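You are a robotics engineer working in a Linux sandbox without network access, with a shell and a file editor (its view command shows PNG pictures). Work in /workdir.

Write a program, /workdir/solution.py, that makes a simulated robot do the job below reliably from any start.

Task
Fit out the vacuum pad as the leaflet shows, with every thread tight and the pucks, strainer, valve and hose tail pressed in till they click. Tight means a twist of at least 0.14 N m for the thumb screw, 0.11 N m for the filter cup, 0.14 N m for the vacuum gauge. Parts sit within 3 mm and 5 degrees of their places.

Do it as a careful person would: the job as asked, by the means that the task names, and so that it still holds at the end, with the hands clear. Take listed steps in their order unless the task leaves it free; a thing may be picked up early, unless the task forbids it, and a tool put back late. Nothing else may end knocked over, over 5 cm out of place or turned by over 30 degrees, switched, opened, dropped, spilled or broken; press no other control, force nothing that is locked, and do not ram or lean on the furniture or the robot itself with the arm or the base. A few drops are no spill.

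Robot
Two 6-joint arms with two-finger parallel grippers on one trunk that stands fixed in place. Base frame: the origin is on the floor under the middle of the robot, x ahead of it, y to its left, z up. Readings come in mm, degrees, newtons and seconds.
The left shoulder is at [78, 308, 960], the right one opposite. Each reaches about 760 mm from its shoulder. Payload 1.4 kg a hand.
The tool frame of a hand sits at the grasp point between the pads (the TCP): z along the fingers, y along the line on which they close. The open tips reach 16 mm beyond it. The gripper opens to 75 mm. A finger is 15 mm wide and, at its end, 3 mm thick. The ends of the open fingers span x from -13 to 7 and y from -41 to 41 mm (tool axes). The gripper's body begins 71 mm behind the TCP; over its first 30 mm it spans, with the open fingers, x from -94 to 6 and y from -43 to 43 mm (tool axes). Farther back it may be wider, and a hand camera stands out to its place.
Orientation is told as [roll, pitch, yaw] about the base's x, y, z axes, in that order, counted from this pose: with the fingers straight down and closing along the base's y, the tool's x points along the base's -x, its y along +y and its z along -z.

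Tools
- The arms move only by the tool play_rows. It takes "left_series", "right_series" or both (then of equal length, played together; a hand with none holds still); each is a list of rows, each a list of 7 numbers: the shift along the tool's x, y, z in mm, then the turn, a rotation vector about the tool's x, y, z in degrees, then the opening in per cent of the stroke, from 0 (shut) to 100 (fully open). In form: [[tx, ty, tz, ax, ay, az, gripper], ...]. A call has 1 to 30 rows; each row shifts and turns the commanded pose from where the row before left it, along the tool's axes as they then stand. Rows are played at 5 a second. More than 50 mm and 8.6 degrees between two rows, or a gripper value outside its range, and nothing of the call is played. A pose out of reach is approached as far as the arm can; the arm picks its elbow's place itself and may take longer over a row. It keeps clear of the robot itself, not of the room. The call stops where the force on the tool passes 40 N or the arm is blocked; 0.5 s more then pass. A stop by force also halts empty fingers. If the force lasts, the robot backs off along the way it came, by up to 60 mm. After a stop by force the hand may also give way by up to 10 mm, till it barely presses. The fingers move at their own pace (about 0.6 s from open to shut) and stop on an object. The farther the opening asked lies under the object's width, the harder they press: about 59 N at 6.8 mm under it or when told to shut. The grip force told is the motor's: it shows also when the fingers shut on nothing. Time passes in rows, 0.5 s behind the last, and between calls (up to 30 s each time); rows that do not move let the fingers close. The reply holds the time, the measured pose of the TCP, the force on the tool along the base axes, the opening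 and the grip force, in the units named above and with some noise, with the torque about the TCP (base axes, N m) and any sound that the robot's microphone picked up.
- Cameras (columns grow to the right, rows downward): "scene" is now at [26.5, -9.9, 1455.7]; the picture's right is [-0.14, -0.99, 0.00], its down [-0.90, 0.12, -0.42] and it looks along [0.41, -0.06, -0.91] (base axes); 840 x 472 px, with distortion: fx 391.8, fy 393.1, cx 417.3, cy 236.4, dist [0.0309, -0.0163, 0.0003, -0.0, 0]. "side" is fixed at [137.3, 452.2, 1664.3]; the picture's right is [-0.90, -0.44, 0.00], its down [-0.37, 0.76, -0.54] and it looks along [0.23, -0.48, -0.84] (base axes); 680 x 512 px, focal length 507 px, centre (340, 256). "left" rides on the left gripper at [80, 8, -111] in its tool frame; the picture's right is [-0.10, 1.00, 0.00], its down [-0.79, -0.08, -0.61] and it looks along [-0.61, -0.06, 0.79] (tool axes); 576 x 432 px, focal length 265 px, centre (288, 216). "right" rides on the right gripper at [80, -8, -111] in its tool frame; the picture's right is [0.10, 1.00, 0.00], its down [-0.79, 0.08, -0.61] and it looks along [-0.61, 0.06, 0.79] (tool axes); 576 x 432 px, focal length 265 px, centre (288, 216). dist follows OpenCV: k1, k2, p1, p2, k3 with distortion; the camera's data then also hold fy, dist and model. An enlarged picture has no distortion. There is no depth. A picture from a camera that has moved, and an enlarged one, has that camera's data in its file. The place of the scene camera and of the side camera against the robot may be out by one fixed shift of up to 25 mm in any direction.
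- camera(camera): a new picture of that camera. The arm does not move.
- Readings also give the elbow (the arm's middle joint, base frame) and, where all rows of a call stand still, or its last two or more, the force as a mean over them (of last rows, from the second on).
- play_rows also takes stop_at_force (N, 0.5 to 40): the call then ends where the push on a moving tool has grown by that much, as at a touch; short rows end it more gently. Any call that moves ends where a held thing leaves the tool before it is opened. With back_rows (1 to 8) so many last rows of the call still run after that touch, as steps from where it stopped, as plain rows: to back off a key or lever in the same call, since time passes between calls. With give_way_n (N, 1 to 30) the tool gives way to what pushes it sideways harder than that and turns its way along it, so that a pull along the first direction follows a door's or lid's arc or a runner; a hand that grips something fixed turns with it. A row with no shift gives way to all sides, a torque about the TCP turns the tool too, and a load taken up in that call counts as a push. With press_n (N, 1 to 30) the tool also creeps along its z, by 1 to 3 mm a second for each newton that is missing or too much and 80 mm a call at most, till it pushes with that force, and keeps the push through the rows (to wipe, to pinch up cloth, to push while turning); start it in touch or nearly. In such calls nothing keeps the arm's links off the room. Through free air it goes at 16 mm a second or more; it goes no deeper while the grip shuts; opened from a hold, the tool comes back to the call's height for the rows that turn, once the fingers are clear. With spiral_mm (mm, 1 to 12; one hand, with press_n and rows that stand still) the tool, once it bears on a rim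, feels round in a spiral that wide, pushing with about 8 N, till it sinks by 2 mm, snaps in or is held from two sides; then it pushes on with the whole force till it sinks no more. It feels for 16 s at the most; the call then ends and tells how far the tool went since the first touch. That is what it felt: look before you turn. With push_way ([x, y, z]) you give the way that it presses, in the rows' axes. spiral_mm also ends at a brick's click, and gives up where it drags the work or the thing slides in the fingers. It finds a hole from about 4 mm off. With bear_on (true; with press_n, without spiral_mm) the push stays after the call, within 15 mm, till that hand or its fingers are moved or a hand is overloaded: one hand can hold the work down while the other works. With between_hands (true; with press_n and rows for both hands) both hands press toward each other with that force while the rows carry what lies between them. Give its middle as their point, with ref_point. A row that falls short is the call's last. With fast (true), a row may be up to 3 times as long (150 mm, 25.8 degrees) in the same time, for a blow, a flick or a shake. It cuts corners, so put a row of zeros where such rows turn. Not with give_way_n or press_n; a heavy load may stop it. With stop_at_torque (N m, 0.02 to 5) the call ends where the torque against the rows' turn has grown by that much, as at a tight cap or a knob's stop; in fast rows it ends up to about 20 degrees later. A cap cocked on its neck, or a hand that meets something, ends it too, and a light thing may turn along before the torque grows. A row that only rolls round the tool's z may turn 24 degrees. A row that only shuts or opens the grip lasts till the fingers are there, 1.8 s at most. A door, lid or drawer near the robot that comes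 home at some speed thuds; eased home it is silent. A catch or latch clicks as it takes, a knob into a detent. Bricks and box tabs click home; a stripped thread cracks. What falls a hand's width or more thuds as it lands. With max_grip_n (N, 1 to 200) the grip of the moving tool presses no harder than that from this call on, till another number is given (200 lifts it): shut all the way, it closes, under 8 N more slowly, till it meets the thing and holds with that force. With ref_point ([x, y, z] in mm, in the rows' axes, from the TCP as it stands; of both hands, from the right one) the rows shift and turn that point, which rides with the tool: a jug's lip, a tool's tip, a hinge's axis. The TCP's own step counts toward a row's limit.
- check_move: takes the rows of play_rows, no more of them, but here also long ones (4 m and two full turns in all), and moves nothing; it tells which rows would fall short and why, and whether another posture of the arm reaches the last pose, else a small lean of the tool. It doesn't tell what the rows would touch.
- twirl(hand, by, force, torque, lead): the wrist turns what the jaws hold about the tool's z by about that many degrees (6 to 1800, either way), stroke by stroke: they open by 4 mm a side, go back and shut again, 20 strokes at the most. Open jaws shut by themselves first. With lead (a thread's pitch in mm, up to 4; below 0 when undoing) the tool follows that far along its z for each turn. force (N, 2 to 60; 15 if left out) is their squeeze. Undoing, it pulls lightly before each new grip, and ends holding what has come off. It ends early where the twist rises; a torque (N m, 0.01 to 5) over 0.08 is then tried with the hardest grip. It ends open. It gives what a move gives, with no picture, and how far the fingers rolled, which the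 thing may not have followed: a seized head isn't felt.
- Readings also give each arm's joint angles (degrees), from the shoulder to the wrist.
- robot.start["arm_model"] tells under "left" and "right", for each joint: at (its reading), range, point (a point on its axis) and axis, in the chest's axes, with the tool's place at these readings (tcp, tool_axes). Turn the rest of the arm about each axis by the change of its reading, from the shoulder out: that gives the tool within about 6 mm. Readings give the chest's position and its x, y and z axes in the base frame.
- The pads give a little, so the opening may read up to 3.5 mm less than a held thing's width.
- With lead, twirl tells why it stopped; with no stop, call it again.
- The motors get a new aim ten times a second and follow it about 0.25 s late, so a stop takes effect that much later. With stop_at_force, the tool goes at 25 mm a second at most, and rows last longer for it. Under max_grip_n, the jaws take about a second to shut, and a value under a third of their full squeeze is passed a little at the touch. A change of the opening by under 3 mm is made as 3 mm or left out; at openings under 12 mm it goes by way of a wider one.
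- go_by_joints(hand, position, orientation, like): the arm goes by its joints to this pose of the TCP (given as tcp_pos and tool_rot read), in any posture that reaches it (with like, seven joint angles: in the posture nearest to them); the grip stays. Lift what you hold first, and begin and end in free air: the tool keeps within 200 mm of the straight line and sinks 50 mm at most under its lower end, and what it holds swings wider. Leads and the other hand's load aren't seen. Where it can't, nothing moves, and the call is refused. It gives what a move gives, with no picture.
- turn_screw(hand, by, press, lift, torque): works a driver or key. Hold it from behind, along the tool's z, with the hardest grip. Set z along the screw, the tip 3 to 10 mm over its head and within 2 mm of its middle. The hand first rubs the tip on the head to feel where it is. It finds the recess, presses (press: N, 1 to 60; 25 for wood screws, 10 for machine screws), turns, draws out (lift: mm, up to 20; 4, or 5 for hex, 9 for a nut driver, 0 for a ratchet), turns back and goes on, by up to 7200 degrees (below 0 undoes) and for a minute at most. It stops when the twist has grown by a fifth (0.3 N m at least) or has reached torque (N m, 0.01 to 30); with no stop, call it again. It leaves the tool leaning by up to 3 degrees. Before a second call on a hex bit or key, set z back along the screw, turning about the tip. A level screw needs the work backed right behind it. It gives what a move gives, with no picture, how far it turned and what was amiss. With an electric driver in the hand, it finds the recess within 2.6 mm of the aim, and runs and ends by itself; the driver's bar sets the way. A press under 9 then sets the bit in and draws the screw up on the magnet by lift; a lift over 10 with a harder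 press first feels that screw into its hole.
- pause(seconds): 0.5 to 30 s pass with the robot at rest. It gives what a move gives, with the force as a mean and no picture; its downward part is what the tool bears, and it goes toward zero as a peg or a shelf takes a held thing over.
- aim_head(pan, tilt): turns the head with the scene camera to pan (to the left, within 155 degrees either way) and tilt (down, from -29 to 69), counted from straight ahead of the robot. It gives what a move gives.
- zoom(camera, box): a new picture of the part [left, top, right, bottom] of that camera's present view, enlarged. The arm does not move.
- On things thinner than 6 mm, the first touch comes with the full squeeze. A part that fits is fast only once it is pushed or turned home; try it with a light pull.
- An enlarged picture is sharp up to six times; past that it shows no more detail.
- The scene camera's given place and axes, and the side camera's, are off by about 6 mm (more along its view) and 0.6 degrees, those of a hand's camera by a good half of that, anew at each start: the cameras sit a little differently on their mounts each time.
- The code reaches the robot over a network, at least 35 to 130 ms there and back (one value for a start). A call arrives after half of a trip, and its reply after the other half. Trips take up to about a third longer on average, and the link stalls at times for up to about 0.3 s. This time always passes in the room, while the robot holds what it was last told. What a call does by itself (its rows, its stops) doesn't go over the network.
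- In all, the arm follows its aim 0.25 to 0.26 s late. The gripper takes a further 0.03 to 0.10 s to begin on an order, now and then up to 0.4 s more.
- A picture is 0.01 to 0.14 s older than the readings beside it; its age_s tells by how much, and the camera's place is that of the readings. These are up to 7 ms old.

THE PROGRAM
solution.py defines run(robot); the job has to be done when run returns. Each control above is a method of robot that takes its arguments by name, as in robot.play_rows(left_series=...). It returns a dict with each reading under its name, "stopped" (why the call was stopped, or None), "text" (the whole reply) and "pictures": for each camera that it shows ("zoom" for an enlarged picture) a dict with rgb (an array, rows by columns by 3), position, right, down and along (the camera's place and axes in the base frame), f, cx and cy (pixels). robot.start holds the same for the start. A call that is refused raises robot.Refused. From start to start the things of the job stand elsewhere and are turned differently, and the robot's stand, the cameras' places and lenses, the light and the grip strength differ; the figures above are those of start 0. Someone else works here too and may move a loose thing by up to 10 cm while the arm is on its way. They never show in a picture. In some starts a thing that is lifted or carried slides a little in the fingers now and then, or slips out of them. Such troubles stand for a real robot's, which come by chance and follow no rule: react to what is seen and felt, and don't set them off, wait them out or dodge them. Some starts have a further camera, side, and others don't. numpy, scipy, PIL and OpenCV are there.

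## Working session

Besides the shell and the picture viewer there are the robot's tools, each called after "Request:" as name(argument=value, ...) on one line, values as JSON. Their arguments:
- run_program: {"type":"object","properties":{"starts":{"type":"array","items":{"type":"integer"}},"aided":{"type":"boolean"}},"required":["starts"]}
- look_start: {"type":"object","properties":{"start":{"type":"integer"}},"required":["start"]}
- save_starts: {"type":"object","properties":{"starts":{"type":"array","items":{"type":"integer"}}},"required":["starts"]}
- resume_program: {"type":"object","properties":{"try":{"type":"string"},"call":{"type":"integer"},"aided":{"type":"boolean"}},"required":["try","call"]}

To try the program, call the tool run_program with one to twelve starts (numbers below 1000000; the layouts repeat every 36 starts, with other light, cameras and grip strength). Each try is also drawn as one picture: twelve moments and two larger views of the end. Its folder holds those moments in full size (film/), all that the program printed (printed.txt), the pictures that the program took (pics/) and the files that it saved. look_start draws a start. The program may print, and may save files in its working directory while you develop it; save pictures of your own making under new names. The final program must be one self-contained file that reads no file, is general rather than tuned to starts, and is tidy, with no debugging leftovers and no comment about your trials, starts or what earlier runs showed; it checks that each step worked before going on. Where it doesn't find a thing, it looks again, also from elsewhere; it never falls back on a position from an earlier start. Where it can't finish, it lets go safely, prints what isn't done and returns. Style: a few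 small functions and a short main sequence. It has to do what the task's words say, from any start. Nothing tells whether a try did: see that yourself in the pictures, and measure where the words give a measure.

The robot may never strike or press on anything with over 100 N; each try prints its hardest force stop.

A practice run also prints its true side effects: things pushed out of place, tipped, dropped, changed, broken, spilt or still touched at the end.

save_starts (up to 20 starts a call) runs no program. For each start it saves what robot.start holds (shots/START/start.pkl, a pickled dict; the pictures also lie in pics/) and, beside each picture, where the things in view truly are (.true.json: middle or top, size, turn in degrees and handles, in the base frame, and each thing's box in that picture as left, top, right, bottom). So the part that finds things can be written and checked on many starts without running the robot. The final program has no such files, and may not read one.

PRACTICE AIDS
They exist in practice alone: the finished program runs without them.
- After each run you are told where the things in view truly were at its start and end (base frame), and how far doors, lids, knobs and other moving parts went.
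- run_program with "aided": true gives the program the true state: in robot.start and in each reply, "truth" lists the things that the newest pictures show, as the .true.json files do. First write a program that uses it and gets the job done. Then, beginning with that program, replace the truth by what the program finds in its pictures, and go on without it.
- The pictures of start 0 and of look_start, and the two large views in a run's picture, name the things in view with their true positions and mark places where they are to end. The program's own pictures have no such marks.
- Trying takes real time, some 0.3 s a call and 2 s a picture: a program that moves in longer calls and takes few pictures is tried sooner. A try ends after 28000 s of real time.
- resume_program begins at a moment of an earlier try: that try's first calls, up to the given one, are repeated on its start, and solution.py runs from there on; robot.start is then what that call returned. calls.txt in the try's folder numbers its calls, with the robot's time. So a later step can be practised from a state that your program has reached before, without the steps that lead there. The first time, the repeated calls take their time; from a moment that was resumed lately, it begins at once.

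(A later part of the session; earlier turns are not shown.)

```bash
cd /workdir; cat src/d_survey*; cat dev/ex.py
```

```text
# ---------------------------------------------------------------- the table as the head camera sees it

PAD_HEIGHT, BOARD_HEIGHT = 37, 18
SHARP = 1500  # focal length (pixels) of the enlarged view of the table


def match_pad(view, middle, half, yaws, pitch):
    """Best (score, pose) of a flat pattern of the pad, a bright plate on a warm board, around a point."""
    corner, best = np.array([-118, -195, 0]), (-1, None)
    pattern = np.zeros((264 // pitch, 294 // pitch, 2), np.float32)
    pattern[12 // pitch:252 // pitch, 12 // pitch:282 // pitch] = 0, 0.7
    pattern[24 // pitch:207 // pitch, 120 // pitch:270 // pitch] = 0.8, 0
    grid = np.mgrid[-half:half:pitch, -half:half:pitch, :1].transpose(1, 2, 3, 0)[:, :, 0]
    for yaw in yaws:
        points = carry(pose(middle) @ turn(Z, yaw), grid)
        tone = tones(view, view.sample(view.project(points)))
        scores = cv2.matchTemplate(tone[..., :2].copy(), pattern, cv2.TM_CCOEFF_NORMED)
        if scores.max() > best[0]:
            best = scores.max(), pose(points[np.unravel_index(scores.argmax(), scores.shape)]) @ turn(Z, yaw) @ pose(-corner)
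    return best


def spot_pad(view, height=775):
    """A rough pose of the pad anywhere in the view."""
    _, T = match_pad(view, view.on_level(view.centre, height), 600, range(0, 360, 8), 6)
    yaws = rotvec(T)[2] + np.arange(-6, 7, 1.5)
    score, T = max((match_pad(view, T[:3, 3] + rise * Z, 280, yaws, 3) for rise in (-20, 0, 20)), key=lambda found: found[0])
    if score < 0.6:
        raise Trouble("the pad is not to be seen")
    return T


def plate_white(view, T):
    """The colour of the bare plate, which serves as white."""
    rgb = view.sample(view.project(carry(T, np.mgrid[-60:61:6, -48:49:6, :1].reshape(3, -1).T)))
    return np.median(rgb[rgb[:, 2] >= np.percentile(rgb[:, 2], 40)], 0)


def stitch(tiles, overview, focal):
    """One large view from enlarged pictures of a camera, evened out to the overview's exposure."""
    corners = np.vstack([(np.array([[0, 0], tile.size - 1]) - tile.centre) / tile.focal for tile in tiles]) * focal
    low, size = np.floor(corners.min(0)), np.ceil(np.ptp(corners, axis=0)).astype(int)
    total, count = np.zeros((size[1], size[0], 3), np.float32), np.full((size[1], size[0], 1), 1e-6, np.float32)
    for tile in tiles:
        probe = np.mgrid[20:tile.size[0] - 20:8, 20:tile.size[1] - 20:8].T.reshape(-1, 2)
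        gain = np.median((overview.sample(overview.project(tile.eye + 500 * tile.ray(probe))) + 1) / (tile.sample(probe) + 1), 0)
        warp = np.column_stack([np.eye(2) * focal / tile.focal, -low - tile.centre * focal / tile.focal])
        weight = np.outer(*(np.minimum(np.arange(n), np.arange(n)[::-1]).clip(0, 20) ** 2 for n in tile.size[::-1]))
        layer = cv2.warpAffine(np.dstack([tile.rgb * gain * weight[..., None], weight]).astype(np.float32), warp, tuple(size))
        total += layer[..., :3]
        count += layer[..., 3:]
    return View(total / count, overview.C, focal, -low, overview.white)


def attitudes(kind, heading=None, leaning=False):
    """The ways in which a kind of thing may lie, as rotations.

    A long one may be known to point along a heading, and a round one may be leaning on something."""
    def product(yaws, *tilts):
        yaws = yaws if heading is None else heading + np.arange(-4, 5, 2)
        return (turn(Z, yaws)[:, None] @ np.array(tilts)).reshape(-1, 4, 4)

    if kind == "manifold":
        return product(np.arange(0, 360, 6), np.eye(4), *turn(turn(Z, np.arange(0, 360, 45))[:, :3, 0], 13))
    if kind == "fence":
        return product(np.arange(0, 180, 4), np.eye(4), turn(X, 90), turn(X, -90))
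    if "strip" in kind:
        return product(np.arange(0, 180, 3), *turn(Y, [0, 14, -14, 30, -30]))
    return np.vstack([turn(Y, [0] if kind == "cup" else [0, 180]), product(np.arange(0, 360, 15), *turn(Y, PARTS[kind].rests))]
                     + [product(np.arange(0, 360, 24), *turn(Y, [20, 38, 68, 112, 135, 158]))] * leaning)


def peaks(image, size, least):
    """Pixels at which the blurred image peaks, the highest first and at least size apart."""
    small = cv2.GaussianBlur(cv2.resize(image, None, fx=0.25, fy=0.25, interpolation=cv2.INTER_AREA), (0, 0), size / 12)
    while small.max() > least:
        row, column = np.unravel_index(small.argmax(), small.shape)
        yield np.array([column, row]) * 4 + 1.5
        cv2.circle(small, (int(column), int(row)), int(size / 2), 0, -1)


FLAT = (10, 10, 0.3, 0.05, 0.05, 3)  # how far a thing that stands flat on the table may be out


def find_fixture(view, kind, place, others):
    """A board or the leaflet near the place where it belongs."""
    poses = (pose(place + np.outer([-60, 0, 60], X))[:, None] @ turn(Z, np.arange(-6, 7, 2))).reshape(-1, 4, 4)
    rough = locate(view, kind, poses, 70, others, FLAT)
    return refine(view, rough, others, 10, (0, 0, 1.5), 0, FLAT)


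def follow_flat(view, thing, others):
    """The pad or a board located again; it may have been slid over the table."""
    near = refine(view, thing, others, 8, (0, 0, 1), 0, FLAT)
    far = refine(view, thing, others, 45 if near.quality > 0.55 else 110, (0, 0, 12), 0, FLAT)
    return max(near, refine(view, far, others, 8, (0, 0, 1), 0, FLAT), key=lambda seen: seen.score)


def clue_maps(view, scale):
    """For each clue to a part, from 0 to 1 how much each pixel shows it; scale in pixels to a millimetre."""
    tone, gain = tones(view), np.float32([50, 120, 400])
    small = cv2.resize(tone, None, fx=0.25 / scale, fy=0.25 / scale, interpolation=cv2.INTER_AREA)
    around = cv2.medianBlur(np.clip(small * gain + 128, 0, 255).astype(np.uint8), 21)
    bright, warm, green = np.moveaxis(tone - cv2.resize((around - np.float32(128)) / gain, tuple(view.size)), -1, 0)
    return {"whiter": np.clip((bright - warm / 2 - 0.2) / 0.3, 0, 1) * (tone[..., 1] < 0.33),
            "greener": np.clip((green - warm / 5) / 0.09, 0, 1) * (abs(bright) < 0.6),
            **{material: likeness(tone, material) for material in ("brass", "beech", "blue", "red", "black", "bronze")}}


def resting_poses(kind, point, relief, eye, heading=None):
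    """The poses in which a part may rest on the relief if the eye sees its middle at the point."""
    shape = SHAPES[kind]
    poses = relief.sink(pose(point) @ attitudes(kind, heading) @ pose(-shape.middle), shape.skin, eye)
    if "strip" in kind:
        borne = relief.bears(poses, shape.skin)
        poses = poses[borne] if borne.any() else poses
    if shape.corners[:, 2].min() > -8:
        return poses
    in_holder = relief.sink(poses[:1], shape.skin[shape.skin[:, 2] >= 0], eye)
    if kind == "fence":
        return np.vstack([poses, relief.sink(poses[::3], shape.skin[shape.skin[:, 2] >= 0], eye)])
    return np.vstack([in_holder, poses[1:]]) if norm(relief.holes - in_holder[0, :3, 3], axis=1).min() < 4 else poses


RESTING = (4, 4, 0.8, 0.6, 0.6, 10)  # how far a part may be from a pose in which it rests


def convincing(seen, leniency):
    """Whether a match in a close view is good enough; a thin bezel never matches well, and a shadow may look like a strip."""
    least = {"gauge": 0.45, "long strip": 0.68, "short strip": 0.68}.get(seen.kind, 0.56)
    return seen.quality > least - leniency and seen.shown > 1.5 * seen.shape.radius


def credit(thing, doubted):
    """A match's quality, less for each time that such a part was sought there in vain."""
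    places = [carry(other.T, other.shape.skin) for other in doubted if other.kind == thing.kind]
    return thing.quality * 0.85 ** sum(norm(points - thing.middle(), axis=1).min() < 12 for points in places)


def recognise(view, thing, others, relief):
    """How a part lies, by a close view; it is taken to rest on the relief unless the view clearly says otherwise."""
    kind, shape, heading = thing.kind, thing.shape, None
    if shape.radius > 40:
        free = search(view, thing, others, 20, 10)
        heading = np.degrees(np.arctan2(free.T[1, 0], free.T[0, 0]))
    else:
        poses = np.vstack([pose(thing.middle()) @ attitudes(kind, leaning=True) @ pose(-shape.middle), thing.T[None]])
        poses = (pose(np.outer([-6, 6], unit(thing.middle() - view.eye)))[:, None] @ poses).reshape(-1, 4, 4)
        free = refine(view, locate(view, kind, poses, 20, others, keep=6), others, 3, 8, 8, (8, 6))
    plain = locate(view, kind, resting_poses(kind, free.middle(), relief, view.eye, heading), shape.radius / 5, others, RESTING, 5)
    if shape.radius < 40:
        guesses = [plain, locate(view, kind, pose(free.middle()) @ attitudes(kind) @ pose(-shape.middle), 3, others, (4, 4, 4, 1, 1, 8))]
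    else:
        guesses = [refine(view, thing, others, 4, (0, 0, 1), 0, RESTING)] * ("strip" in kind)
    for resting in [free] if shape.radius < 40 else [free, plain, thing]:
        for radius in 12, 4:
            resting = refine(view, Thing(kind, relief.rest(resting)), others, radius, (0, 0, 2), 1.5, RESTING)
        guesses.append(resting)
    resting = max(guesses, key=lambda seen: seen.quality + 0.04 * (seen is plain))
    note(" rest/free", resting.quality, free.quality, angle_between(free.T[:3, 2], Z), free.middle() - resting.middle())  # DEBUG
    buried = relief.depth(carry(free.T, shape.skin[shape.skin[:, 2] > -7])).max()
    return resting if resting.quality > free.quality - 0.09 - max(buried - 2, 0) / 40 else free


def find_part(view, kind, clue, ground, relief, taken, doubted):
    """The best candidate for a part where a view shows its clue, or None; the relief is that of the ground."""
    shape, best = SHAPES[kind], None
    size = PARTS[kind].patch * view.scale(view.on_level(view.size / 2, relief.table))
    for _ in range(8):
        pixel = next(peaks(clue, size, 0.08), None)
        if pixel is None or best and best.quality > PARTS[kind].sure:
            break
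        point = view.on_level(pixel, relief.table + 20)
        if shape.radius > 40:
            anchor, radius = (np.array([-28, 0, 30]), 16) if kind == "manifold" else (shape.middle, 0.8 * shape.radius)
            point = locate(view, kind, pose(point) @ attitudes(kind) @ pose(-anchor), radius, keep=5, taken=taken).middle()
        thing = locate(view, kind, resting_poses(kind, point, relief, view.eye), 14, ground, (3, 4), 4, taken)
        thing.quality = credit(thing, doubted)
        best = thing if best is None or thing.quality > best.quality else best
        clue = cv2.circle(clue * ~cover(view, [thing], 3), pixel.astype(int).tolist(), int(size), 0, -1)
    return best


import sys,time,os,traceback,copy; sys.path.insert(0,'/workdir/dev')
import lib
from lib import *
from dbg import *
np.set_printoptions(precision=1,suppress=True,linewidth=200)
def start_no(): return int(os.getcwd().split('start')[-1].split('_')[0])
NS=[0]
def slim(v):
    v=copy.copy(v); v.rgb=v.rgb.astype(np.float16); return v
def true_note(kind):
    t=TRUTH[0]
    if not t: return
    t=t['things'] if isinstance(t,dict) else t
    pad=[x for x in t if x['name']=='vacuum pad']
    if not pad: return
    P=pose(pad[0]['centre'])@turn(Z,pad[0]['yaw']+90)@pose([-14,48,19])
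    for x in t:
        p=carry(inv(P),np.array(x['centre']))
        if all(w in x['name'] for w in kind.split()) and abs(p[0]-14)<125 and abs(p[1]+48)<140: note('   TRUE',kind,p,x['yaw']-pad[0]['yaw'],x['tilt'])
def _shot(label,view,things,others=(),crop=None,thing=None,head=None):
    if label=='measure' and things[-1].kind!='puck': true_note(things[-1].kind)
    NS[0]+=1; os.makedirs('sh',exist_ok=True); name='sh/%03d_%s'%(NS[0],label.replace(' ','_')); note('   #%d'%NS[0],label)
    cv2.imwrite(name+'.jpg',overlay(view,things,others,crop=crop,up=1 if crop is None else 400)[...,::-1])
    if label!='survey': pickle.dump(dict(view=slim(view),things=[(t.kind,t.T) for t in things],others=[(t.kind,t.T,[k for k in FINGERS if FINGERS[k] is t.shape]) for t in others],thing=thing and (thing.kind,thing.T)),open(name+'.pkl','wb'))
def load_shot(f):
    d=pickle.load(open(f,'rb')); v=d['view']; v.rgb=v.rgb.astype(np.float32)
    return v,[Thing(*t) for t in d['things']],[Thing(k,T,FINGERS[w[0]] if w else None) for k,T,w in d['others']],d['thing'] and Thing(*d['thing'])
def safe(f):
    def run(robot):
        LOG[0]=open('log.txt','w'); SHOT[0]=_shot; t0=time.process_time()
        try: f(Log(robot,False))
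        except Exception as e:
            m=('ERR',repr(e),[(x.lineno,x.name) for x in traceback.extract_tb(e.__traceback__)[1:]]); print(*m); note(*m)
        print('cpu',round(time.process_time()-t0))
    return run
def dump(b,path):
    R=b.link.robot; b.link.robot=None; vs=b.view,b.overview; b.view,b.overview=map(slim,vs)
    pickle.dump(b,open(path,'wb')); b.link.robot=R; b.view,b.overview=vs
    if R: note('checkpoint',path,'call',R.n)
def undump(path,robot=None):
    b=pickle.load(open(path,'rb'))
    for v in b.view,b.overview: v.rgb=v.rgb.astype(np.float32)
    for t in b.things(): t.shape=SHAPES[t.kind]
    b.__dict__.setdefault('doubted',[]); b.failures=b.misses=0; b.bounds=b.centre+[[40-TABLE_EDGE,-520,-99],[300,520,99]]
    for t in b.things(): t.__dict__.setdefault('threaded',False)
    b.link.robot=robot
    if robot and 'left_tcp_pos' in robot.start: b.link.reply=robot.start
    return b
def begin(robot):
    b=get_ready(robot); shot('survey',b.view,b.things(b.leaflet)); return b
def prepare(b):
    note('===== clear'); r=persist(b,clear_way); note('===== draw'); print('prep',r,persist(b,draw_near,tries=3),round(b.link.reply['time']),end='; ')
def jobs(b,which=None,tries=6,stop=False):
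    if not hasattr(b,'seats'): b.seats=leaflet_steps()
    for k,seat in enumerate(b.seats):
        if which is not None and k not in which: continue
        t=b.link.reply['time']; note('=====',k,seat.kind,t); r=persist(b,fit_part,seat,tries=tries); print(k,seat.kind[:5],'FAIL %s'%r if r else 'ok',b.failures or '',round(b.link.reply['time']-t),end='; ')
        if r and (stop or k==0): return
def grab(b,kind,key=lambda t:t.middle()[0]):
    t=b.link.reply['time']; note('===== grab',kind,t)
    r=persist(b,lambda b: clear_away(b,[max((x for x in b.loose if x.kind==kind),key=key)]),tries=6); print('grab',kind,r or 'ok',b.failures,round(b.link.reply['time']-t),end='; ')
def whole(b,seats=None):
    b.seats=seats=seats or leaflet_steps()
    r=fit_all(b,seats[:12]) or fit_all(b,seats)
    print('RESULT',r,[s.kind for s in seats if not s.done],round(b.link.reply['time']),end='; ')
    persist(b,stand_back,tries=3)
def watch(log,names=('peck_in','let_go','poke','lift')):
    """after the calls made by these functions, look whether strips or pad have jumped"""
    last=[None]; inner=log.r
    class W:
        start=inner.start; Refused=inner.Refused
        def __getattr__(s,n):
            def f(**k):
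                r=getattr(inner,n)(**k)
                st=[(x.name,x.lineno) for x in traceback.extract_stack() if x.filename.endswith('lib.py')]
                if log.on and (n=='go_by_joints' or n=='play_rows' and any(a in names for a,_ in st)):
                    t=inner.camera(camera='scene')['truth']; t=t['things'] if isinstance(t,dict) else t
                    now=np.array([[*x['centre'],x['tilt']] for x in t if 'strip' in x['name'] or x['name']=='vacuum pad'],float)
                    if last[0] is not None and now.shape==last[0].shape and abs(now-last[0]).max()>1.5:
                        note('JOLT',r['time'],st[-6:-2],(now-last[0]).astype(int).tolist(),r['right_ft_force'])
                    last[0]=now
                return r
            return f
    log.r=W(); log.on=False

def strips_truth(b,label):
    t=b.link.robot.camera(camera='scene')['truth']; t=t['things'] if isinstance(t,dict) else t
    pad=[x for x in t if x['name']=='vacuum pad'][0]; P=pose(pad['centre'])@turn(Z,pad['yaw']+90)@pose([-14,48,19])
    out=[(carry(inv(P),np.array(x['centre'])).round(0).tolist(),x['tilt']) for x in t if 'strip' in x['name']]
    note('TRUTH',label,out); print(label,[o[0][2] for o in out],end='; ')
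def nudge(b,seat,way,dist):
    place=seat.pose(b); hand,tools=fingertip(b,carry(place,np.array([[20,-11*way,3.5],[20,(dist-9)*way,3.5]])),b.relief(seat.thing),10)
    b.use(hand); hand.travel(pose(35*Z)@tools[0],b.relief(),0); hand.settle(tools[0]); hand.line(tools[1],2,rest=2); note('nudged',hand.reading('ft_force')); hand.line(pose(40*Z)@hand.pose(),5); hand.grip(50)
def spill(b,seat,where):
    thing=seat.thing; b.fitted.remove(thing); b.loose.append(thing)
    try:
        hand=take(b,thing,b.route(seat.kind,seat.goal(b),thing))
        hand.line(b.pad.T@where@inv(b.pad.T)@hover(hand.source,45),10); hand.line(b.pad.T@where@inv(b.pad.T)@hover(hand.source,17),10); let_go(hand)
    finally:
        if thing in b.loose: b.loose.remove(thing)
        b.fitted.append(thing); thing.T=seat.pose(b)
def sabotage(b,label,f,*a):
    note('===== sabotage',label); t=b.link.reply['time']
    try: f(b,*a)
    except Trouble as e: print('sab failed',e,end='; '); note('sab failed',e); b.upset=True
    persist(b,stand_back,tries=2); strips_truth(b,label); r=fit_all(b,b.seats); persist(b,stand_back,tries=2); strips_truth(b,'-> %s %d'%(r,b.link.reply['time']-t))
def wedge(b,seat,roll):
    thing=seat.thing; b.fitted.remove(thing); b.loose.append(thing)
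    try:
        hand=take(b,thing,b.route(seat.kind,seat.goal(b),thing))
        place=seat.pose(b); spin=min(HALF_TURNS,key=lambda S:norm(gap(place@S,thing.T)[3:]))
        at=lambda z: place@pose([0,-0.5*np.sign(roll),z])@turn(X,roll)@spin@inv(hand.hold)
        hand.line(at(25),10,4); hand.settle(at(8)); hand.line(at(3),1.5,push=-3*Z,rest=2); let_go(hand)
    finally:
        if thing in b.loose: b.loose.remove(thing)
        b.fitted.append(thing); thing.T=seat.pose(b)
def sab(b,seats,label,f,*a):
    note('===== sabotage',label); t=b.link.reply['time']
    try: f(b,*a)
    except Trouble as e: print('sab failed',e,end='; '); note('sab failed',e); b.upset=True
    persist(b,stand_back,tries=2); r=fit_all(b,seats); print(label,'->',r,round(b.link.reply['time']-t))

def monitor(log,b):
    """after every move, a close picture of the plate and the truth"""
    inner=log.r; os.makedirs('mon',exist_ok=True); f=open('mon.txt','w'); last=[None]; k=[0]
    px=b.head.project(b.pad.T[:3,3]); w=190; h=int(w*b.head.size[1]/b.head.size[0]); box=[int(px[0]-w/2),int(px[1]-h/2)]; box+=[box[0]+w,box[1]+h]
    class W:
        start=inner.start; Refused=inner.Refused
        def __getattr__(s,n):
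            def g(**kw):
                r=getattr(inner,n)(**kw)
                st=[x.name for x in traceback.extract_stack() if x.filename.endswith(('lib.py','solution.py')) and x.name not in ('call','play','persist','run','<lambda>')]
                if n in ('play_rows','go_by_joints','pause') and not (n=='play_rows' and 'travel' in st) and not 'take' in st:
                    z=inner.zoom(camera='scene',box=box); t=z['truth']; t=t['things'] if isinstance(t,dict) else t; k[0]+=1
                    cv2.imwrite('mon/%04d.jpg'%k[0],z['pictures']['zoom']['rgb'][...,::-1],[1,92])
                    now={}
                    for x in t:
                        if 'strip' in x['name'] or x['name']=='vacuum pad': now.setdefault(x['name'][:4],[]).append([int(v) for v in (*x['centre'],x['yaw'],x['tilt'])])
                    ch=''
                    if last[0]:
                        for q in now:
                            if len(now[q])==len(last[0].get(q,[])) and now[q]!=last[0][q]: ch+=' %s%s'%(q,(np.array(now[q])-last[0][q]).tolist())
                    last[0]=now
                    print(k[0],r['time'],'>'.join(st[-4:]),r['left_ft_force'],r['right_ft_force'],'thud' if 'thud' in r['text'] else '','CHANGE'+ch if ch else '',file=f,flush=True)
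                return r
            return g
    log.r=W()
```

```bash
cd /workdir; cat src/e_arm*
```

```text
# ---------------------------------------------------------------- the arms

# joint offsets, displacement of the base, displacement of the camera, sag under gravity
ERROR_SIZES = np.array([3, 3, 3, 3, 3, 5] + [8, 8, 8, 0.8, 0.8, 0.8] + [3, 3, 4, 0.4, 0.4, 0.4] + [0.6] * 4)
LAGS = np.outer([-1, 1], [0.2, 0.7, 0.6, 0.42, 0.4, 0.42])  # degrees by which each joint trails, going down and going up
STIFFNESS = np.array([80, 80, 80, 10, 10, 10])  # N m per radian
FINGER_ENDS = np.array([[5.2, -39.05, 14], [5.2, 39.05, 14]])  # the middles of the open fingers' ends, in the tool's frame


class Link:
    """The robot, with its latest readings."""

    def __init__(self, robot):
        self.robot, self.reply = robot, robot.start
        self.clicked = False  # whether a part was heard to snap in, and not to pop out again

    def call(self, control, **arguments):
        try:
            reply = getattr(self.robot, control)(**arguments)
        except self.robot.Refused as refusal:
            raise Trouble(f"{control} was refused: {refusal}") from refusal
        if "left_tcp_pos" in reply:
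            self.reply = reply
            self.clicked = ("snap" in reply["text"] or self.clicked) and not re.search(r"\bpop\b", reply["text"])
            for line in reply["text"].split("\n"):  # DEBUG
                if "heard" in line: note("   <<", line)  # DEBUG
            if reply["stopped"]: note("STOPPED", control, reply["time"], reply["stopped"])  # DEBUG
        return reply

    def zoom(self, camera, middle, width, size):
        """An enlarged picture about a pixel, kept within a picture of that size."""
        extent = np.minimum(np.rint(width * size / size[0]), size)
        corner = np.rint(np.clip(middle - extent / 2, 0, size - extent))
        return self.call("zoom", camera=camera, box=[int(k) for k in (*corner, *(corner + extent))])["pictures"]["zoom"]


class Hand:
    """One arm, with a model of how its true pose differs from its readings."""

    def __init__(self, link, name):
        self.link, self.name, self.side = link, name, SIDES[name]
        self.white, self.opening = np.full(3, 200.0), 75.0
        self.lags = LAGS.copy()
        self.wanted = self.way = np.zeros(6)  # the joint angles that the last move was to end at, and their way there
        self.aim, self.parked = self.read_pose(), False
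        self.held = self.hold = self.width = None  # the thing in the fingers, its pose in the tool's frame, its width
        self.source = None  # the tool's pose as it took that thing
        self.setbacks = []  # the tool's poses at which the present step has failed
        s = self.side
        axes = np.array([[0.0973 * s, -0.7875, -0.6086], [0.9952, 0.0768 * s, 0.0597 * s], [0, -0.6116, 0.7912]])
        self.mount = pose([80.5, -8 * s, -111], Rotation.from_matrix(axes).as_matrix())
        self.lens = view_of(link.robot.start["pictures"][name], self.mount)
        self.forget()

    def forget(self):
        self.errors, self.sightings = np.zeros(len(ERROR_SIZES)), []
        self.lens.rgb[:] = 0  # the brightest that each pixel has been, so that only the fingers stay dark

    def reading(self, what):
        return self.link.reply[f"{self.name}_{what}"]

    def joints(self):
        return np.delete(self.reading("joint angles"), 2)

    def read_pose(self):
        axes = Rotation.from_euler("xyz", self.reading("tool_rot"), degrees=True).as_matrix()
        return pose(self.reading("tcp_pos"), axes @ DOWN)

    def truly(self, read, errors=None):
        """The true tool pose for a pose as read."""
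        errors = self.errors if errors is None else errors
        q = inverse(self.side, read)[0]
        upper, fore, hand = np.moveaxis(np.sin(np.radians(np.cumsum(q[..., 1:4], -1))), -1, 0)
        zero, (a, b, c, d) = 0 * upper, errors[18:]
        sag = np.stack([zero, a * (upper + 0.6 * fore), b * fore, c * hand, d * np.cos(np.radians(q[..., 4])), zero], -1)
        return self.base(errors) @ forward(self.side, q + errors[:6] + sag) @ inv(forward(self.side, q)) @ read

    def base(self, errors):
        return about([430, 0, 780], step(errors[6:12]))

    def as_read(self, true):
        read = true
        for _ in range(4):
            read = read @ inv(self.truly(read)) @ true
        return read

    def reach(self, true):
        """Joint readings for true tool poses, and their margin to the limits."""
        a, b = self.errors[18:20]
        return inverse(self.side, inv(self.base(self.errors)) @ true, self.errors[:6] + [0, 1.2 * a, b, 0, 0, 0])

    def pose(self):
        return self.truly(self.read_pose())

    def camera_mount(self, errors=None):
        return self.mount @ step((self.errors if errors is None else errors)[12:18])

    def learn(self, view, seen):
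        """Refit the error model, given a whole view with the fingers open and the camera's true pose for it."""
        self.sightings.append((self.read_pose(), seen))
        self.lens.rgb = np.maximum(self.lens.rgb, view.rgb)
        reads, cameras = (np.array(column) for column in zip(*self.sightings))
        ends = np.array([dark_peak(self.lens, pixel) for pixel in self.lens.project(FINGER_ENDS)])

        def misfit(x):
            errors = x * ERROR_SIZES
            mount = self.camera_mount(errors)
            apart = gap(self.truly(reads, errors) @ mount, cameras) / [0.6, 0.6, 0.5, 0.12, 0.12, 0.12]
            beside = (self.lens.project(carry(self.mount @ inv(mount), FINGER_ENDS)) - ends) / 0.2 * (len(reads) > 4)
            return np.concatenate([apart.ravel(), beside.ravel(), x])

        self.errors = least_squares(misfit, self.errors / ERROR_SIZES, loss="soft_l1", f_scale=2, max_nfev=15).x * ERROR_SIZES

    def fingers(self):
        return [Thing("finger", self.pose() @ pose(way * self.reading("grip_width") / 2 * Y), FINGERS[way]) for way in (1, -1)]

    def look(self, point=None, half=0):
        """A view from the hand's camera, enlarged to half mm around the point if one is given."""
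        C = self.pose() @ self.camera_mount()
        if point is None:
            picture = self.link.call("camera", camera=self.name)["pictures"][self.name]
        else:
            whole = View(self.lens.rgb, C, self.lens.focal, self.lens.centre)
            width = max(2 * half * whole.scale(point) * 1.4, whole.size[0] / 6)
            picture = self.link.zoom(self.name, whole.project(point), width, whole.size)
        view = view_of(picture, C)
        view.white = self.white
        return view

    def go(self, read):
        """Go to a pose (as read) by the joints, after which the commanded pose is known exactly."""
        angles = Rotation.from_matrix(read[:3, :3] @ DOWN).as_euler("xyz", degrees=True)
        reply = self.link.call("go_by_joints", hand=self.name, position=read[:3, 3].tolist(), orientation=angles.tolist(),
                               like=np.insert(inverse(self.side, read)[0], 2, 0).tolist())
        self.aim, self.parked = self.read_pose() if reply["stopped"] else read, False

    def play(self, aims, openings=None, **options):
        """Command these poses (as read) one after the other, splitting steps that are too long for a row."""
        rows = []
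        for aim, self.opening in zip(aims, [self.opening] * len(aims) if openings is None else openings):
            way = gap(self.aim, aim)
            count = int(max(norm(way[:3]) / 49, norm(way[3:]) / 8.5) / (3 if options.get("fast") else 1)) + 1
            for target in [self.aim @ step(way * (k + 1) / count) for k in range(count)]:
                row = gap(self.aim, target)
                rows.append([*row[:3].round(1), *row[3:].round(2), min(100, self.opening / 0.75)])  # as fine as the robot takes it
                self.aim, self.parked = self.aim @ step(np.array(rows[-1][:6])), False
        for start in range(0, len(rows), 30):
            reply = self.link.call("play_rows", **{f"{self.name}_series": np.array(rows[start:start + 30]).tolist()}, **options)
            if self.held:
                self.held.T = self.pose() @ self.hold
            if reply["stopped"] or "out of reach" in reply["text"]:
                note("SHORT", [line for line in reply["text"].split("\n") if "reach" in line], len(rows), [x.name for x in __import__("traceback").extract_stack()[-6:-1]])  # DEBUG
                self.aim = self.read_pose()
                raise Trouble(reply["stopped"]) if reply["stopped"] else OutOfReach(f"the {self.name} arm is at its limit")

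    def lead(self, poses, push=(0, 0, 0)):
        """Commands for true poses that lead each joint by its friction and by what it gives under the push (N)."""
        q = inverse(self.side, self.as_read(poses))[0]
        motion = np.diff(np.vstack([self.joints(), q]), axis=0)
        for k in range(1, len(q)):
            motion[k] += 0.6 * motion[k - 1]
        tips = forward(self.side, q[:, None] + np.vstack([np.zeros(6), np.eye(6) * 0.01]))[..., :3, 3]
        levers = (tips[:, 1:] - tips[:, :1]) / np.radians(0.01) / 1000
        weight = WEIGHTS.get(self.held.kind, 0) if self.held else 0
        way = np.clip(motion / 0.25, -1, 1)
        self.wanted, self.way = q[-1], way[-1]
        ahead = self.lags[0] + (self.lags[1] - self.lags[0]) * (1 + way) / 2
        ahead += np.degrees((levers * (push + weight * Z)[..., None, :]).sum(-1) / STIFFNESS)
        return forward(self.side, q + ahead)

    def follow(self, poses, push=(0, 0, 0), rest=1, **options):
        aims = self.lead(np.array(poses), push)
        self.play(np.concatenate([aims] + [aims[-1:]] * rest), **options)

    def line(self, target, pace=25, turning=7.5, **options):
        """Go straight to a true pose with at most pace mm and turning degrees to a row."""
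        here = self.pose()
        way = gap(here, target)
        count = int(max(norm(way[:3]) / pace, norm(way[3:]) / turning)) + 1
        shares = np.arange(1, count + 1)[:, None] / count
        self.follow(here @ pose(shares * way[:3]) @ turn(shares * way[3:]), **options)

    def adapt(self):
        """After a move through free air, correct the lags by what the joints have fallen short."""
        short = self.wanted - inverse(self.side, self.read_pose())[0]
        if abs(short).max() < 1.5:
            self.lags += 0.15 * short.clip(-0.6, 0.6) * (np.outer([-1, 1], self.way) > 0.9)
            self.lags = self.lags.clip(LAGS - 0.6, LAGS + 0.6)

    def settle(self, target, tolerance=1.5):
        """Come down on a true pose from just above it, and again if the joints' friction leaves the tool off it."""
        aim, blocked = target, 0
        for _ in range(4):
            self.line(hover(aim, 10), 12, rest=0)
            self.line(aim, 3)
            left = (target - self.pose())[:3, 3]
            note("  settle", left)  # DEBUG
            if left[2] < -3.5:
                blocked += 1
            else:
                self.adapt()
                aim = pose(0.4 * left) @ aim
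            if norm(left) < tolerance or blocked == 2:
                break

    def grip(self, opening, force=200):
        """Open or shut the fingers; returns how wide they then are."""
        self.play([self.aim], [opening], max_grip_n=force)
        return self.reading("grip_width")

    def travel(self, target, relief, opening=None):
        """Swing to a true pose along the joints, raised as far as the things on the way call for."""
        ends = inverse(self.side, np.array([self.read_pose(), self.as_read(target)]))[0]
        points = hand_skin(self.opening)
        if self.held:
            points = np.vstack([points, carry(self.hold, self.held.shape.skin)])

        def raised(shares, angles):
            q = ends[0] + np.outer(shares, ends[1] - ends[0])
            unfold = np.outer(np.clip(q[:, 2] / 100 - 0.9, 0, 0.6), [0, 0, -1, 1, 0, 0])
            return forward(self.side, np.clip(q + np.c_[angles] * (unfold + [0, -1, 0, 1, 0, 0]), LOWEST + 2, HIGHEST - 2))

        for angle in range(0, 40, 2):
            placed = carry(self.truly(raised(np.linspace(0, 1, 50), [angle])), points)
            if (placed[..., 2] - relief.under(placed)[..., -1]).min() > 10:
                break
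        across = int(2 + (abs(ends[1] - ends[0]) / [8, 8, 8, 13, 13, 15]).max())
        ramp = ease(np.arange(1, angle // 3 + 2) / (angle // 3 + 1)) * angle if angle else []
        shares = [0] * len(ramp) + [*ease(np.arange(1, across + 1) / across)] + [1] * len(ramp)
        angles = [*ramp] + [angle] * across + [angle - a for a in ramp]
        self.opening = self.opening if opening is None else opening
        try:
            self.follow(self.truly(raised(shares, angles)), fast=True)
        except OutOfReach:
            note("ASTRAY", ends, angle)  # DEBUG
            self.go(self.as_read(pose(60 * Z) @ target))
            self.line(target)
        before = self.read_pose()  # DEBUG
        self.go(self.aim)
        if norm(gap(before, self.read_pose())[:3]) > 2.5: note("anchor", self.name, gap(before, self.read_pose()))  # DEBUG
        if norm(gap(self.read_pose(), self.aim)[:3]) > 25:
            raise Trouble(f"the {self.name} arm did not get to its aim")
        self.adapt()

    def park(self, relief=None):
        """Move out of the head camera's view."""
        place = pose([150, -480 * self.side, 1000], DOWN)
        if not self.parked:
            if relief:
                self.travel(self.truly(place), relief)
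            else:
                self.go(place)
            self.parked = True
```

```bash
cd /workdir; grep -E "=====|  lay|ways|measure|stands" runs/058_start28/log.txt | sed -n '1,400p' | awk '/===== 6/,/===== review/' | cut -c1-170 | head -90
```

```text
===== 6 puck 1049.6
measure puck 0.86 [ 0.2  0.7  2.3  0.1  0.2 -0. ]
   #62 measure
stands puck [0.1]
===== 7 strainer 1116.5
measure strainer 0.72 [-0.2  0.6 -0.2  0.1 -0.1  0. ]
   #67 measure
stands strainer [-1.2]
===== 8 long strip 1172.8
  ways [-1  1  1] 5 5
  lay (-4, -3, 1.5, 16, 3) [ -1.3   1.2   5.5 -15.8  -2.5  -0.3] [-0.7, 0.0, 2.7]
  lay (0.5, -3, 1.5, 16, 3) [  1.9   1.    5.9 -15.8  -2.5  -0.2] [4.1, 1.1, 0.4]
  lay (0.5, -3, 1.5, 16) [  1.5   1.3   3.2 -15.4  -0.1  -0.1] [-0.5, 0.6, 3.7]
  lay (0.5, 0.5, 0.5, 16) [ -0.4   3.7   3.1 -16.1  -0.    0.1] [1.6, -0.9, 5.8]
  lay (0.5, 0.5, 0) [ 0.4  1.6  1.   0.2 -0.2  0.1] [-1.7, 0.4, 3.1]
  lay (-1, 0, 0) [-1.1  2.1  1.1  0.4  0.3  0.1] [-3.4, 2.0, 4.0]
  lay (0, -1, 0) [ 0.8 -0.5  1.3  0.   0.3 -0. ] [1.9, 0.9, 5.2]
  lay (1, 0, 0) [ 1.4  0.6  1.4  0.1  0.1 -0. ] [2.7, -0.7, 4.0]
  lay (0, 1, 0) [-0.4  2.9  1.2  0.3 -0.   0.1] [-1.0, -1.4, 5.3]
  lay (0, 0, 0) [ 0.7  0.5  1.2  0.1 -0.  -0.1] [-0.7, 1.8, 5.2]
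measure long strip 0.79 [ 0.3 -0.   0.6  0.   0.3 -0.1]
   #72 measure
stands long strip [1.4 0.3 1. ]
===== 9 long strip 1267.8
  ways [ 1 -1  1] 5 -3.31
  lay (-4, -3, 1.5, 16, 3) [-1.2  1.6  5.7 15.4  2.4 -0.3] [0.6, 0.0, 2.5]
  lay (0.5, -3, 1.5, 16, 3) [ 2.6  0.2  6.3 15.6  2.1 -0.4] [3.8, -1.7, 0.8]
  lay (0.5, -3, 1.5, 16) [ 2.2  0.5  3.8 15.7 -0.2 -0. ] [-0.9, 3.0, 2.5]
  lay (0.5, 0.5, 0.5, 16) [-0.4  3.2  3.9 15.6  0.1  0.1] [1.4, -0.9, 4.9]
  lay (0.5, 0.5, 0) [ 0.1  1.7  1.6 -0.  -0.   0. ] [-1.4, 1.3, 3.9]
  lay (-1, 0, 0) [-0.9  1.5  1.6 -0.2 -0.2  0. ] [-1.7, 1.3, 4.5]
  lay (0, -1, 0) [ 1.5 -1.1  1.9  0.1 -0.3 -0.2] [2.3, -1.1, 5.1]
  lay (1, 0, 0) [ 1.9 -0.4  2.  -0.  -0.2 -0.3] [2.9, -1.0, 4.6]
  lay (0, 1, 0) [-0.7  2.2  1.6 -0.  -0.1  0. ] [0.7, -2.7, 3.8]
  lay (0, 0, 0) [ 1.1  0.   1.3 -0.2 -0.3 -0.2] [-2.0, 1.8, 4.7]
measure long strip 0.76 [ 0.6  0.2  0.9 -0.  -0.  -0. ]
   #77 measure
stands long strip [ 0.6 -0.5  0.4]
===== 10 short strip 1356.1
  ways [-1 -1  1] 5 1.64
  lay (-5.5, -3, 1.5, 16, 9) [-2.8  0.1 11.4 15.6 -8.6  1.2] [-0.7, -0.5, 3.3]
  lay (0.5, -3, 1.5, 16, 9) [ 1.6 -0.5 11.7 15.8 -8.5  1. ] [1.7, -2.2, 2.3]
  lay (0.5, -3, 1.5, 16) [ 1.8  0.5  3.8 15.7 -0.3  0.1] [-2.4, 0.7, 4.1]
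  lay (0.5, 0.5, 0.5, 16) [-0.8  3.   4.3 15.7 -0.3  0.1] [1.3, 0.1, 5.0]
  lay (0.5, 0.5, 0) [-0.6  1.9  1.8 -0.1  0.  -0.2] [-1.8, 2.5, 3.1]
  lay (-1, 0, 0) [-1.8  1.6  1.9 -0.1  0.  -0.3] [-2.9, 3.8, 4.5]
  lay (0, -1, 0) [ 1.  -2.2  2.   0.4  0.2  0.1] [-4.3, 1.9, 4.3]
  lay (1, 0, 0) [ 1.3 -1.8  2.1  0.2  0.1  0.2] [1.8, -2.3, 4.2]
  lay (0, 1, 0) [-1.7  0.6  2.2  0.1 -0.1 -0.1] [3.0, -0.6, 4.4]
  lay (0, 0, 0) [ 0.4 -0.9  1.5  0.2  0.   0.1] [-0.9, -0.7, 5.3]
measure short strip 0.76 [ 0.7  1.   0.3 -0.1  0.2  0.1]
   #82 measure
stands short strip [-0.1 -0.7  0.1]
===== 11 short strip 1456.3
  ways [1 1 1] 5 5
  lay (-5.5, -3, 1.5, 16, 9) [ -2.1   0.2  10.2 -15.9   8.6   1.1] [-0.7, 0.1, 3.7]
  lay (0.5, -3, 1.5, 16, 9) [  3.1  -0.7  10.4 -15.9   8.4   1.1] [0.6, -3.5, 0.7]
  lay (0.5, -3, 1.5, 16) [  2.4  -0.2   3.7 -15.5  -0.2   0.3] [-1.6, -0.2, 1.7]
  lay (0.5, 0.5, 0.5, 16) [  0.5   2.    3.5 -16.2  -0.2   0. ] [1.6, -0.7, 4.4]
  lay (0.5, 0.5, 0) [ 0.7  0.8  1.3 -0.1 -0.  -0. ] [0.3, 0.8, 3.8]
  lay (-1, 0, 0) [-0.2  0.7  1.5 -0.  -0.1 -0.2] [-1.8, 2.9, 4.1]
  lay (0, -1, 0) [ 2.  -1.4  1.5 -0.3 -0.3  0.2] [-2.6, 1.2, 4.4]
  lay (1, 0, 0) [ 2.3 -1.1  1.4 -0.1 -0.4  0.2] [0.8, -1.5, 5.3]
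  lay (0, 1, 0) [ 0.1  1.4  1.6  0.1 -0.2 -0.2] [2.4, 0.9, 5.2]
  lay (0, 0, 0) [ 1.1 -0.1  1.2 -0.1 -0.2  0.1] [-0.4, 0.8, 4.9]
measure short strip 0.86 [ 0.1  0.8 -0.  -0.1 -0.6  0. ]
   #87 measure
stands short strip [2.1 0.5 2.1]
===== review 1557.9
```

```bash
cd /workdir; cat src/b_shapes* | sed -n 1,140p; cat dev/ed.py; cat build.py
```

```text
# ---------------------------------------------------------------- shapes of the things

def box(material, xs, ys, zs):
    return material, np.array(list(itertools.product(xs, ys, zs)), float)


def lathe(material, profile, at=np.eye(4), sides=32):
    """A convex piece turned about z from a profile of (radius, height) pairs."""
    around = turn(Z, np.arange(sides) * 360 / sides)[:, :3, 0]
    return material, carry(at, np.vstack([r * around + z * Z for r, z in profile]))


def drum(material, radius, low, high, chamfer=0.0, **options):
    profile = [(radius - chamfer, low), (radius, low + chamfer), (radius, high - chamfer), (radius - chamfer, high)]
    return lathe(material, sorted(set(profile)), **options)


def hole(material, x, y, z, radius):
    """A round mark on a level face; it runs clockwise, as the material lies outside."""
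    return material, np.array([x, y, z]) + radius * turn(Z, np.arange(20) * -18)[:, :3, 0]


def frame(material, x, y, z, way):
    """A rectangular mark on a level face, with the material inside (way 1) or outside (way -1)."""
    return material, np.array([[x, y, z], [-x, y, z], [-x, -y, z], [x, -y, z]], float)[::way]


def skin(corners, spacing):
    """Points spread over the surface of a convex piece."""
    points = []
    for triangle in corners[ConvexHull(corners).simplices]:
        n = int(norm(triangle - np.roll(triangle, 1, 0), axis=1).max() / spacing) + 1
        points += [np.array([i, j, n - i - j]) / n @ triangle for i in range(n + 1) for j in range(n + 1 - i)]
    points = np.vstack([corners, points])
    return points[np.unique(np.rint(points / spacing * 1.3), axis=0, return_index=True)[1]]


class Shape:
    """A rigid body made of convex pieces, with samples along its edges and marks."""

    def __init__(self, pieces, marks=(), spacing=1.5):
        self.pieces, self.planes, edges = pieces, [], []
        for material, corners in pieces:
            hull = ConvexHull(corners)
            self.planes.append(np.unique(hull.equations.round(5), axis=0))
            for face, others in enumerate(hull.neighbors):
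                for k, other in enumerate(others):
                    a, b = hull.equations[[face, other], :3]
                    if face < other and a @ b < 0.9999:
                        edges.append((material, *corners[np.delete(hull.simplices[face], k)], a, b, a + b))
        for material, line in marks:
            edges += [(material, p, q, Z, Z, np.cross(q - p, Z)) for p, q in zip(line, np.roll(line, -1, 0))]
        material, start, end, face_a, face_b, outward = (np.array(column) for column in zip(*edges))
        length = norm(end - start, axis=1)
        count = np.ceil(length / spacing).astype(int)
        edge, part = np.repeat(np.arange(len(count)), count), np.concatenate([(np.arange(n) + 0.5) / n for n in count])
        self.points = start[edge] + (end - start)[edge] * part[:, None]
        self.material, self.length = material[edge], (length / count)[edge]
        self.tangent, self.outward = unit(end - start)[edge], unit(outward)[edge]
        self.face_a, self.face_b = face_a[edge], face_b[edge]
        bend = (self.face_a * self.face_b).sum(1)
        self.drawn = (bend < 0.3) | (bend > 0.9999)
        self.rim = ~self.drawn & (bend < 0.75) & (np.maximum(abs(self.face_a[:, 2]), abs(self.face_b[:, 2])) > 0.99)
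        self.holes = np.reshape([line.mean(0) for _, line in marks if len(line) > 4], (-1, 3))
        self.corners = np.vstack([corners for _, corners in pieces])
        self.middle = (self.corners.min(0) + self.corners.max(0)) / 2
        self.radius = norm(self.corners - self.middle, axis=1).max()
        self.skin = np.vstack([skin(corners, 5 * spacing) for _, corners in pieces])

    def blocks(self, points, eye):
        """Which of the points this shape hides from the eye (both in its own frame)."""
        hidden, ray = np.zeros(len(points), bool), eye - points
        for (material, _), planes in zip(self.pieces, self.planes):
            if material != "clear":
                height, climb = points @ planes[:, :3].T + planes[:, 3] + 0.06, ray @ planes[:, :3].T
                cross = -height / np.where(climb == 0, 1e-9, climb)
                hidden |= np.where(climb < 0, cross, 0).max(1, initial=0) < np.where(climb < 0, 0.7, cross).min(1)
        return hidden


class Thing:
    def __init__(self, kind, T, shape=None):
        self.kind, self.T, self.shape = kind, T, shape or SHAPES[kind]
        self.score = self.quality = self.shown = 0  # how well it matched a picture, and how much of its outline showed
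        self.threaded = False  # whether it has been turned into a thread

    def middle(self):
        return carry(self.T, self.shape.middle)

    def hides(self, points, eye):
        back = inv(self.T)
        return self.shape.blocks(carry(back, points), carry(back, eye))

    def outline(self, eye, others=(), rims=False):
        """Indices of the edge samples that show from the eye, with or without the soft rims of round faces."""
        shape, own_eye = self.shape, carry(inv(self.T), eye)
        a, b = (((own_eye - shape.points) * face).sum(1) > 0 for face in (shape.face_a, shape.face_b))
        index = np.flatnonzero((a != b) | (a & b & shape.drawn) | (rims & shape.rim & (a & b | (shape.material == "clear"))))
        index = index[~shape.blocks(shape.points[index], own_eye)]
        for other in others:
            index = index[~other.hides(carry(self.T, shape.points[index]), eye)]
        return index


PUCK_HOLES = list(itertools.product((38, -38), (27, -27)))
BOARD = box("pine", (-140, 140), (-115, 115), (0, 18))
PLATE = box("metal", (-89.3, 89.3), (-74.7, 74.7), (-17, 0))
SIDEWAYS = pose([0, 0, 8.5]) @ turn(X, -90)
SHAPES = {
    "pad": Shape([PLATE, box("wood", (-106, 134), (-183, 87), (-37, -17))],
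                 [frame("metal", 81.6, 66.6, 0, -1), frame("metal", 68.4, 53.4, 0, 1), hole("metal", 0, 0, 0, 6)]
                 + [hole("metal", x, y, 0, 3.3) for x, y in PUCK_HOLES]
                 + [hole("wood", 114, y, -17, 4.5) for y in (-50, 50)]
                 + [hole("wood", x, -145, -17, 3) for x in (-40, 40)], spacing=3),
    "plate": Shape([PLATE], spacing=8),
    "left board": Shape([BOARD], [hole("pine", -110, y, 18, 3.6) for y in (75, 25, -25, -75)]
                        + [hole("pine", x, -90, 18, 4.6) for x in (-20, 80)], spacing=4),
    "right board": Shape([BOARD, drum("beech", 3.5, 18, 29, at=pose([-11, 81, 0]), sides=8)],
                         [hole("pine", -110, y, 18, r) for y, r in ((80, 4.6), (25, 6.2), (-30, 3.3), (-85, 3.3))]
                         + [hole("pine", x, 80, 18, 4.6) for x in (-60, 100)], spacing=4),
    "leaflet": Shape([("paper", carry(turn(Y, 29), box("paper", (0, 2), (-217, 217), (0, 302))[1])),
                      box("paper", (15, 190), (-217, 217), (0, 3))], spacing=8),
    "manifold": Shape([box("metal", (-82, 82), (-18, 18), (0, 24)), box("metal", (-55, 55), (-48, -18), (0, 6)),
                       drum("brass", 14, 24, 30, 0.8, at=pose(-28 * X)), drum("brass", 3.5, 30, 41, 0.8, at=pose(-28 * X)),
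                       drum("brass", 7, 18, 34, at=SIDEWAYS, sides=6), drum("brass", 2.5, 34, 46, 0.6, at=SIDEWAYS)],
                      [hole("metal", x, 0, 24, 4.6) for x in (-67, 22, 66.5)] + [hole("metal", x, -36, 6, 3.8) for x in (-40, 40)],
                      spacing=2.5),
    "screw": Shape([drum("black", 11, 20, 32, 0.8), drum("black", 6.5, 0, 20), drum("steel", 2.5, -14, 0, 0.6)]),
    "puck": Shape([drum("blue", 10, 0, 8, 0.8), drum("blue", 3, -9, 0, 0.6)]),
    "strainer": Shape([drum("bronze", 9.5, 0, 8, 0.8), drum("bronze", 5.5, -8, 0, 0.6)]),
    "long strip": Shape([box("black", (-81, 81), (-5.7, 5.7), (-6.1, 6.1))], spacing=2),
    "short strip": Shape([box("black", (-53, 53), (-5.7, 5.7), (-6.1, 6.1))], spacing=2),
    "fence": Shape([box("beech", (-70, 70), (-7.6, 7.6), (0, 35.6))]
                   + [drum("beech", 4, -12, 0, 0.6, at=pose(x * X)) for x in (-50, 50)], spacing=2),
    "cartridge": Shape([drum("cream", 9, 0, 24, 0.5)], [hole("cream", 0, 0, 24, 4)]),
    "cup": Shape([drum("clear", 18, 0, 36.8, 0.5), drum("clear", 18, 36.8, 40, 0.5)]),
    "gauge": Shape([drum("black", 21, 11, 30, 1.8), drum("brass", 7, 0, 11, sides=6), drum("brass", 4, -11, 0, 0.6)],
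                   [hole("black", 0, 0, 30, 19.2), ("paper", hole("paper", 0, 0, 30, 19.2)[1][::-1])]),
    "hose tail": Shape([drum("brass", 7.5, 0, 14, 0.8), drum("brass", 4.2, 14, 32.5, 0.8), drum("brass", 4, -11, 0, 0.6)]),
    "valve": Shape([drum("red", 10, 18, 28, 1.2), drum("brass", 8, 0, 18, 0.6), drum("brass", 4, -11, 0, 0.6)]),
import sys
def sub(f,a,b,n=1):
    p='/workdir/src/'+[x for x in __import__('os').listdir('/workdir/src') if x.startswith(f)][0]; s=open(p).read()
    assert s.count(a)==n,(f,s.count(a),a[:70]); open(p,'w').write(s.replace(a,b))
def between(f,a,z,b):
    p='/workdir/src/'+[x for x in __import__('os').listdir('/workdir/src') if x.startswith(f)][0]; s=open(p).read()
    assert s.count(a)==1,(f,s.count(a),a[:70]); i=s.index(a); j=s.index(z,i+len(a)) if z else len(s); open(p,'w').write(s[:i]+b+s[j:])
import glob,sys,re
src=''.join(open(f).read() for f in sorted(glob.glob('/workdir/src/*.py')))
open('/workdir/dev/lib.py','w').write(src)
final=re.sub(r'\n{4,}','\n\n\n',''.join(l for l in src.splitlines(True) if '# DEBUG' not in l))
open('/workdir/dev/final.py','w').write(final)
```

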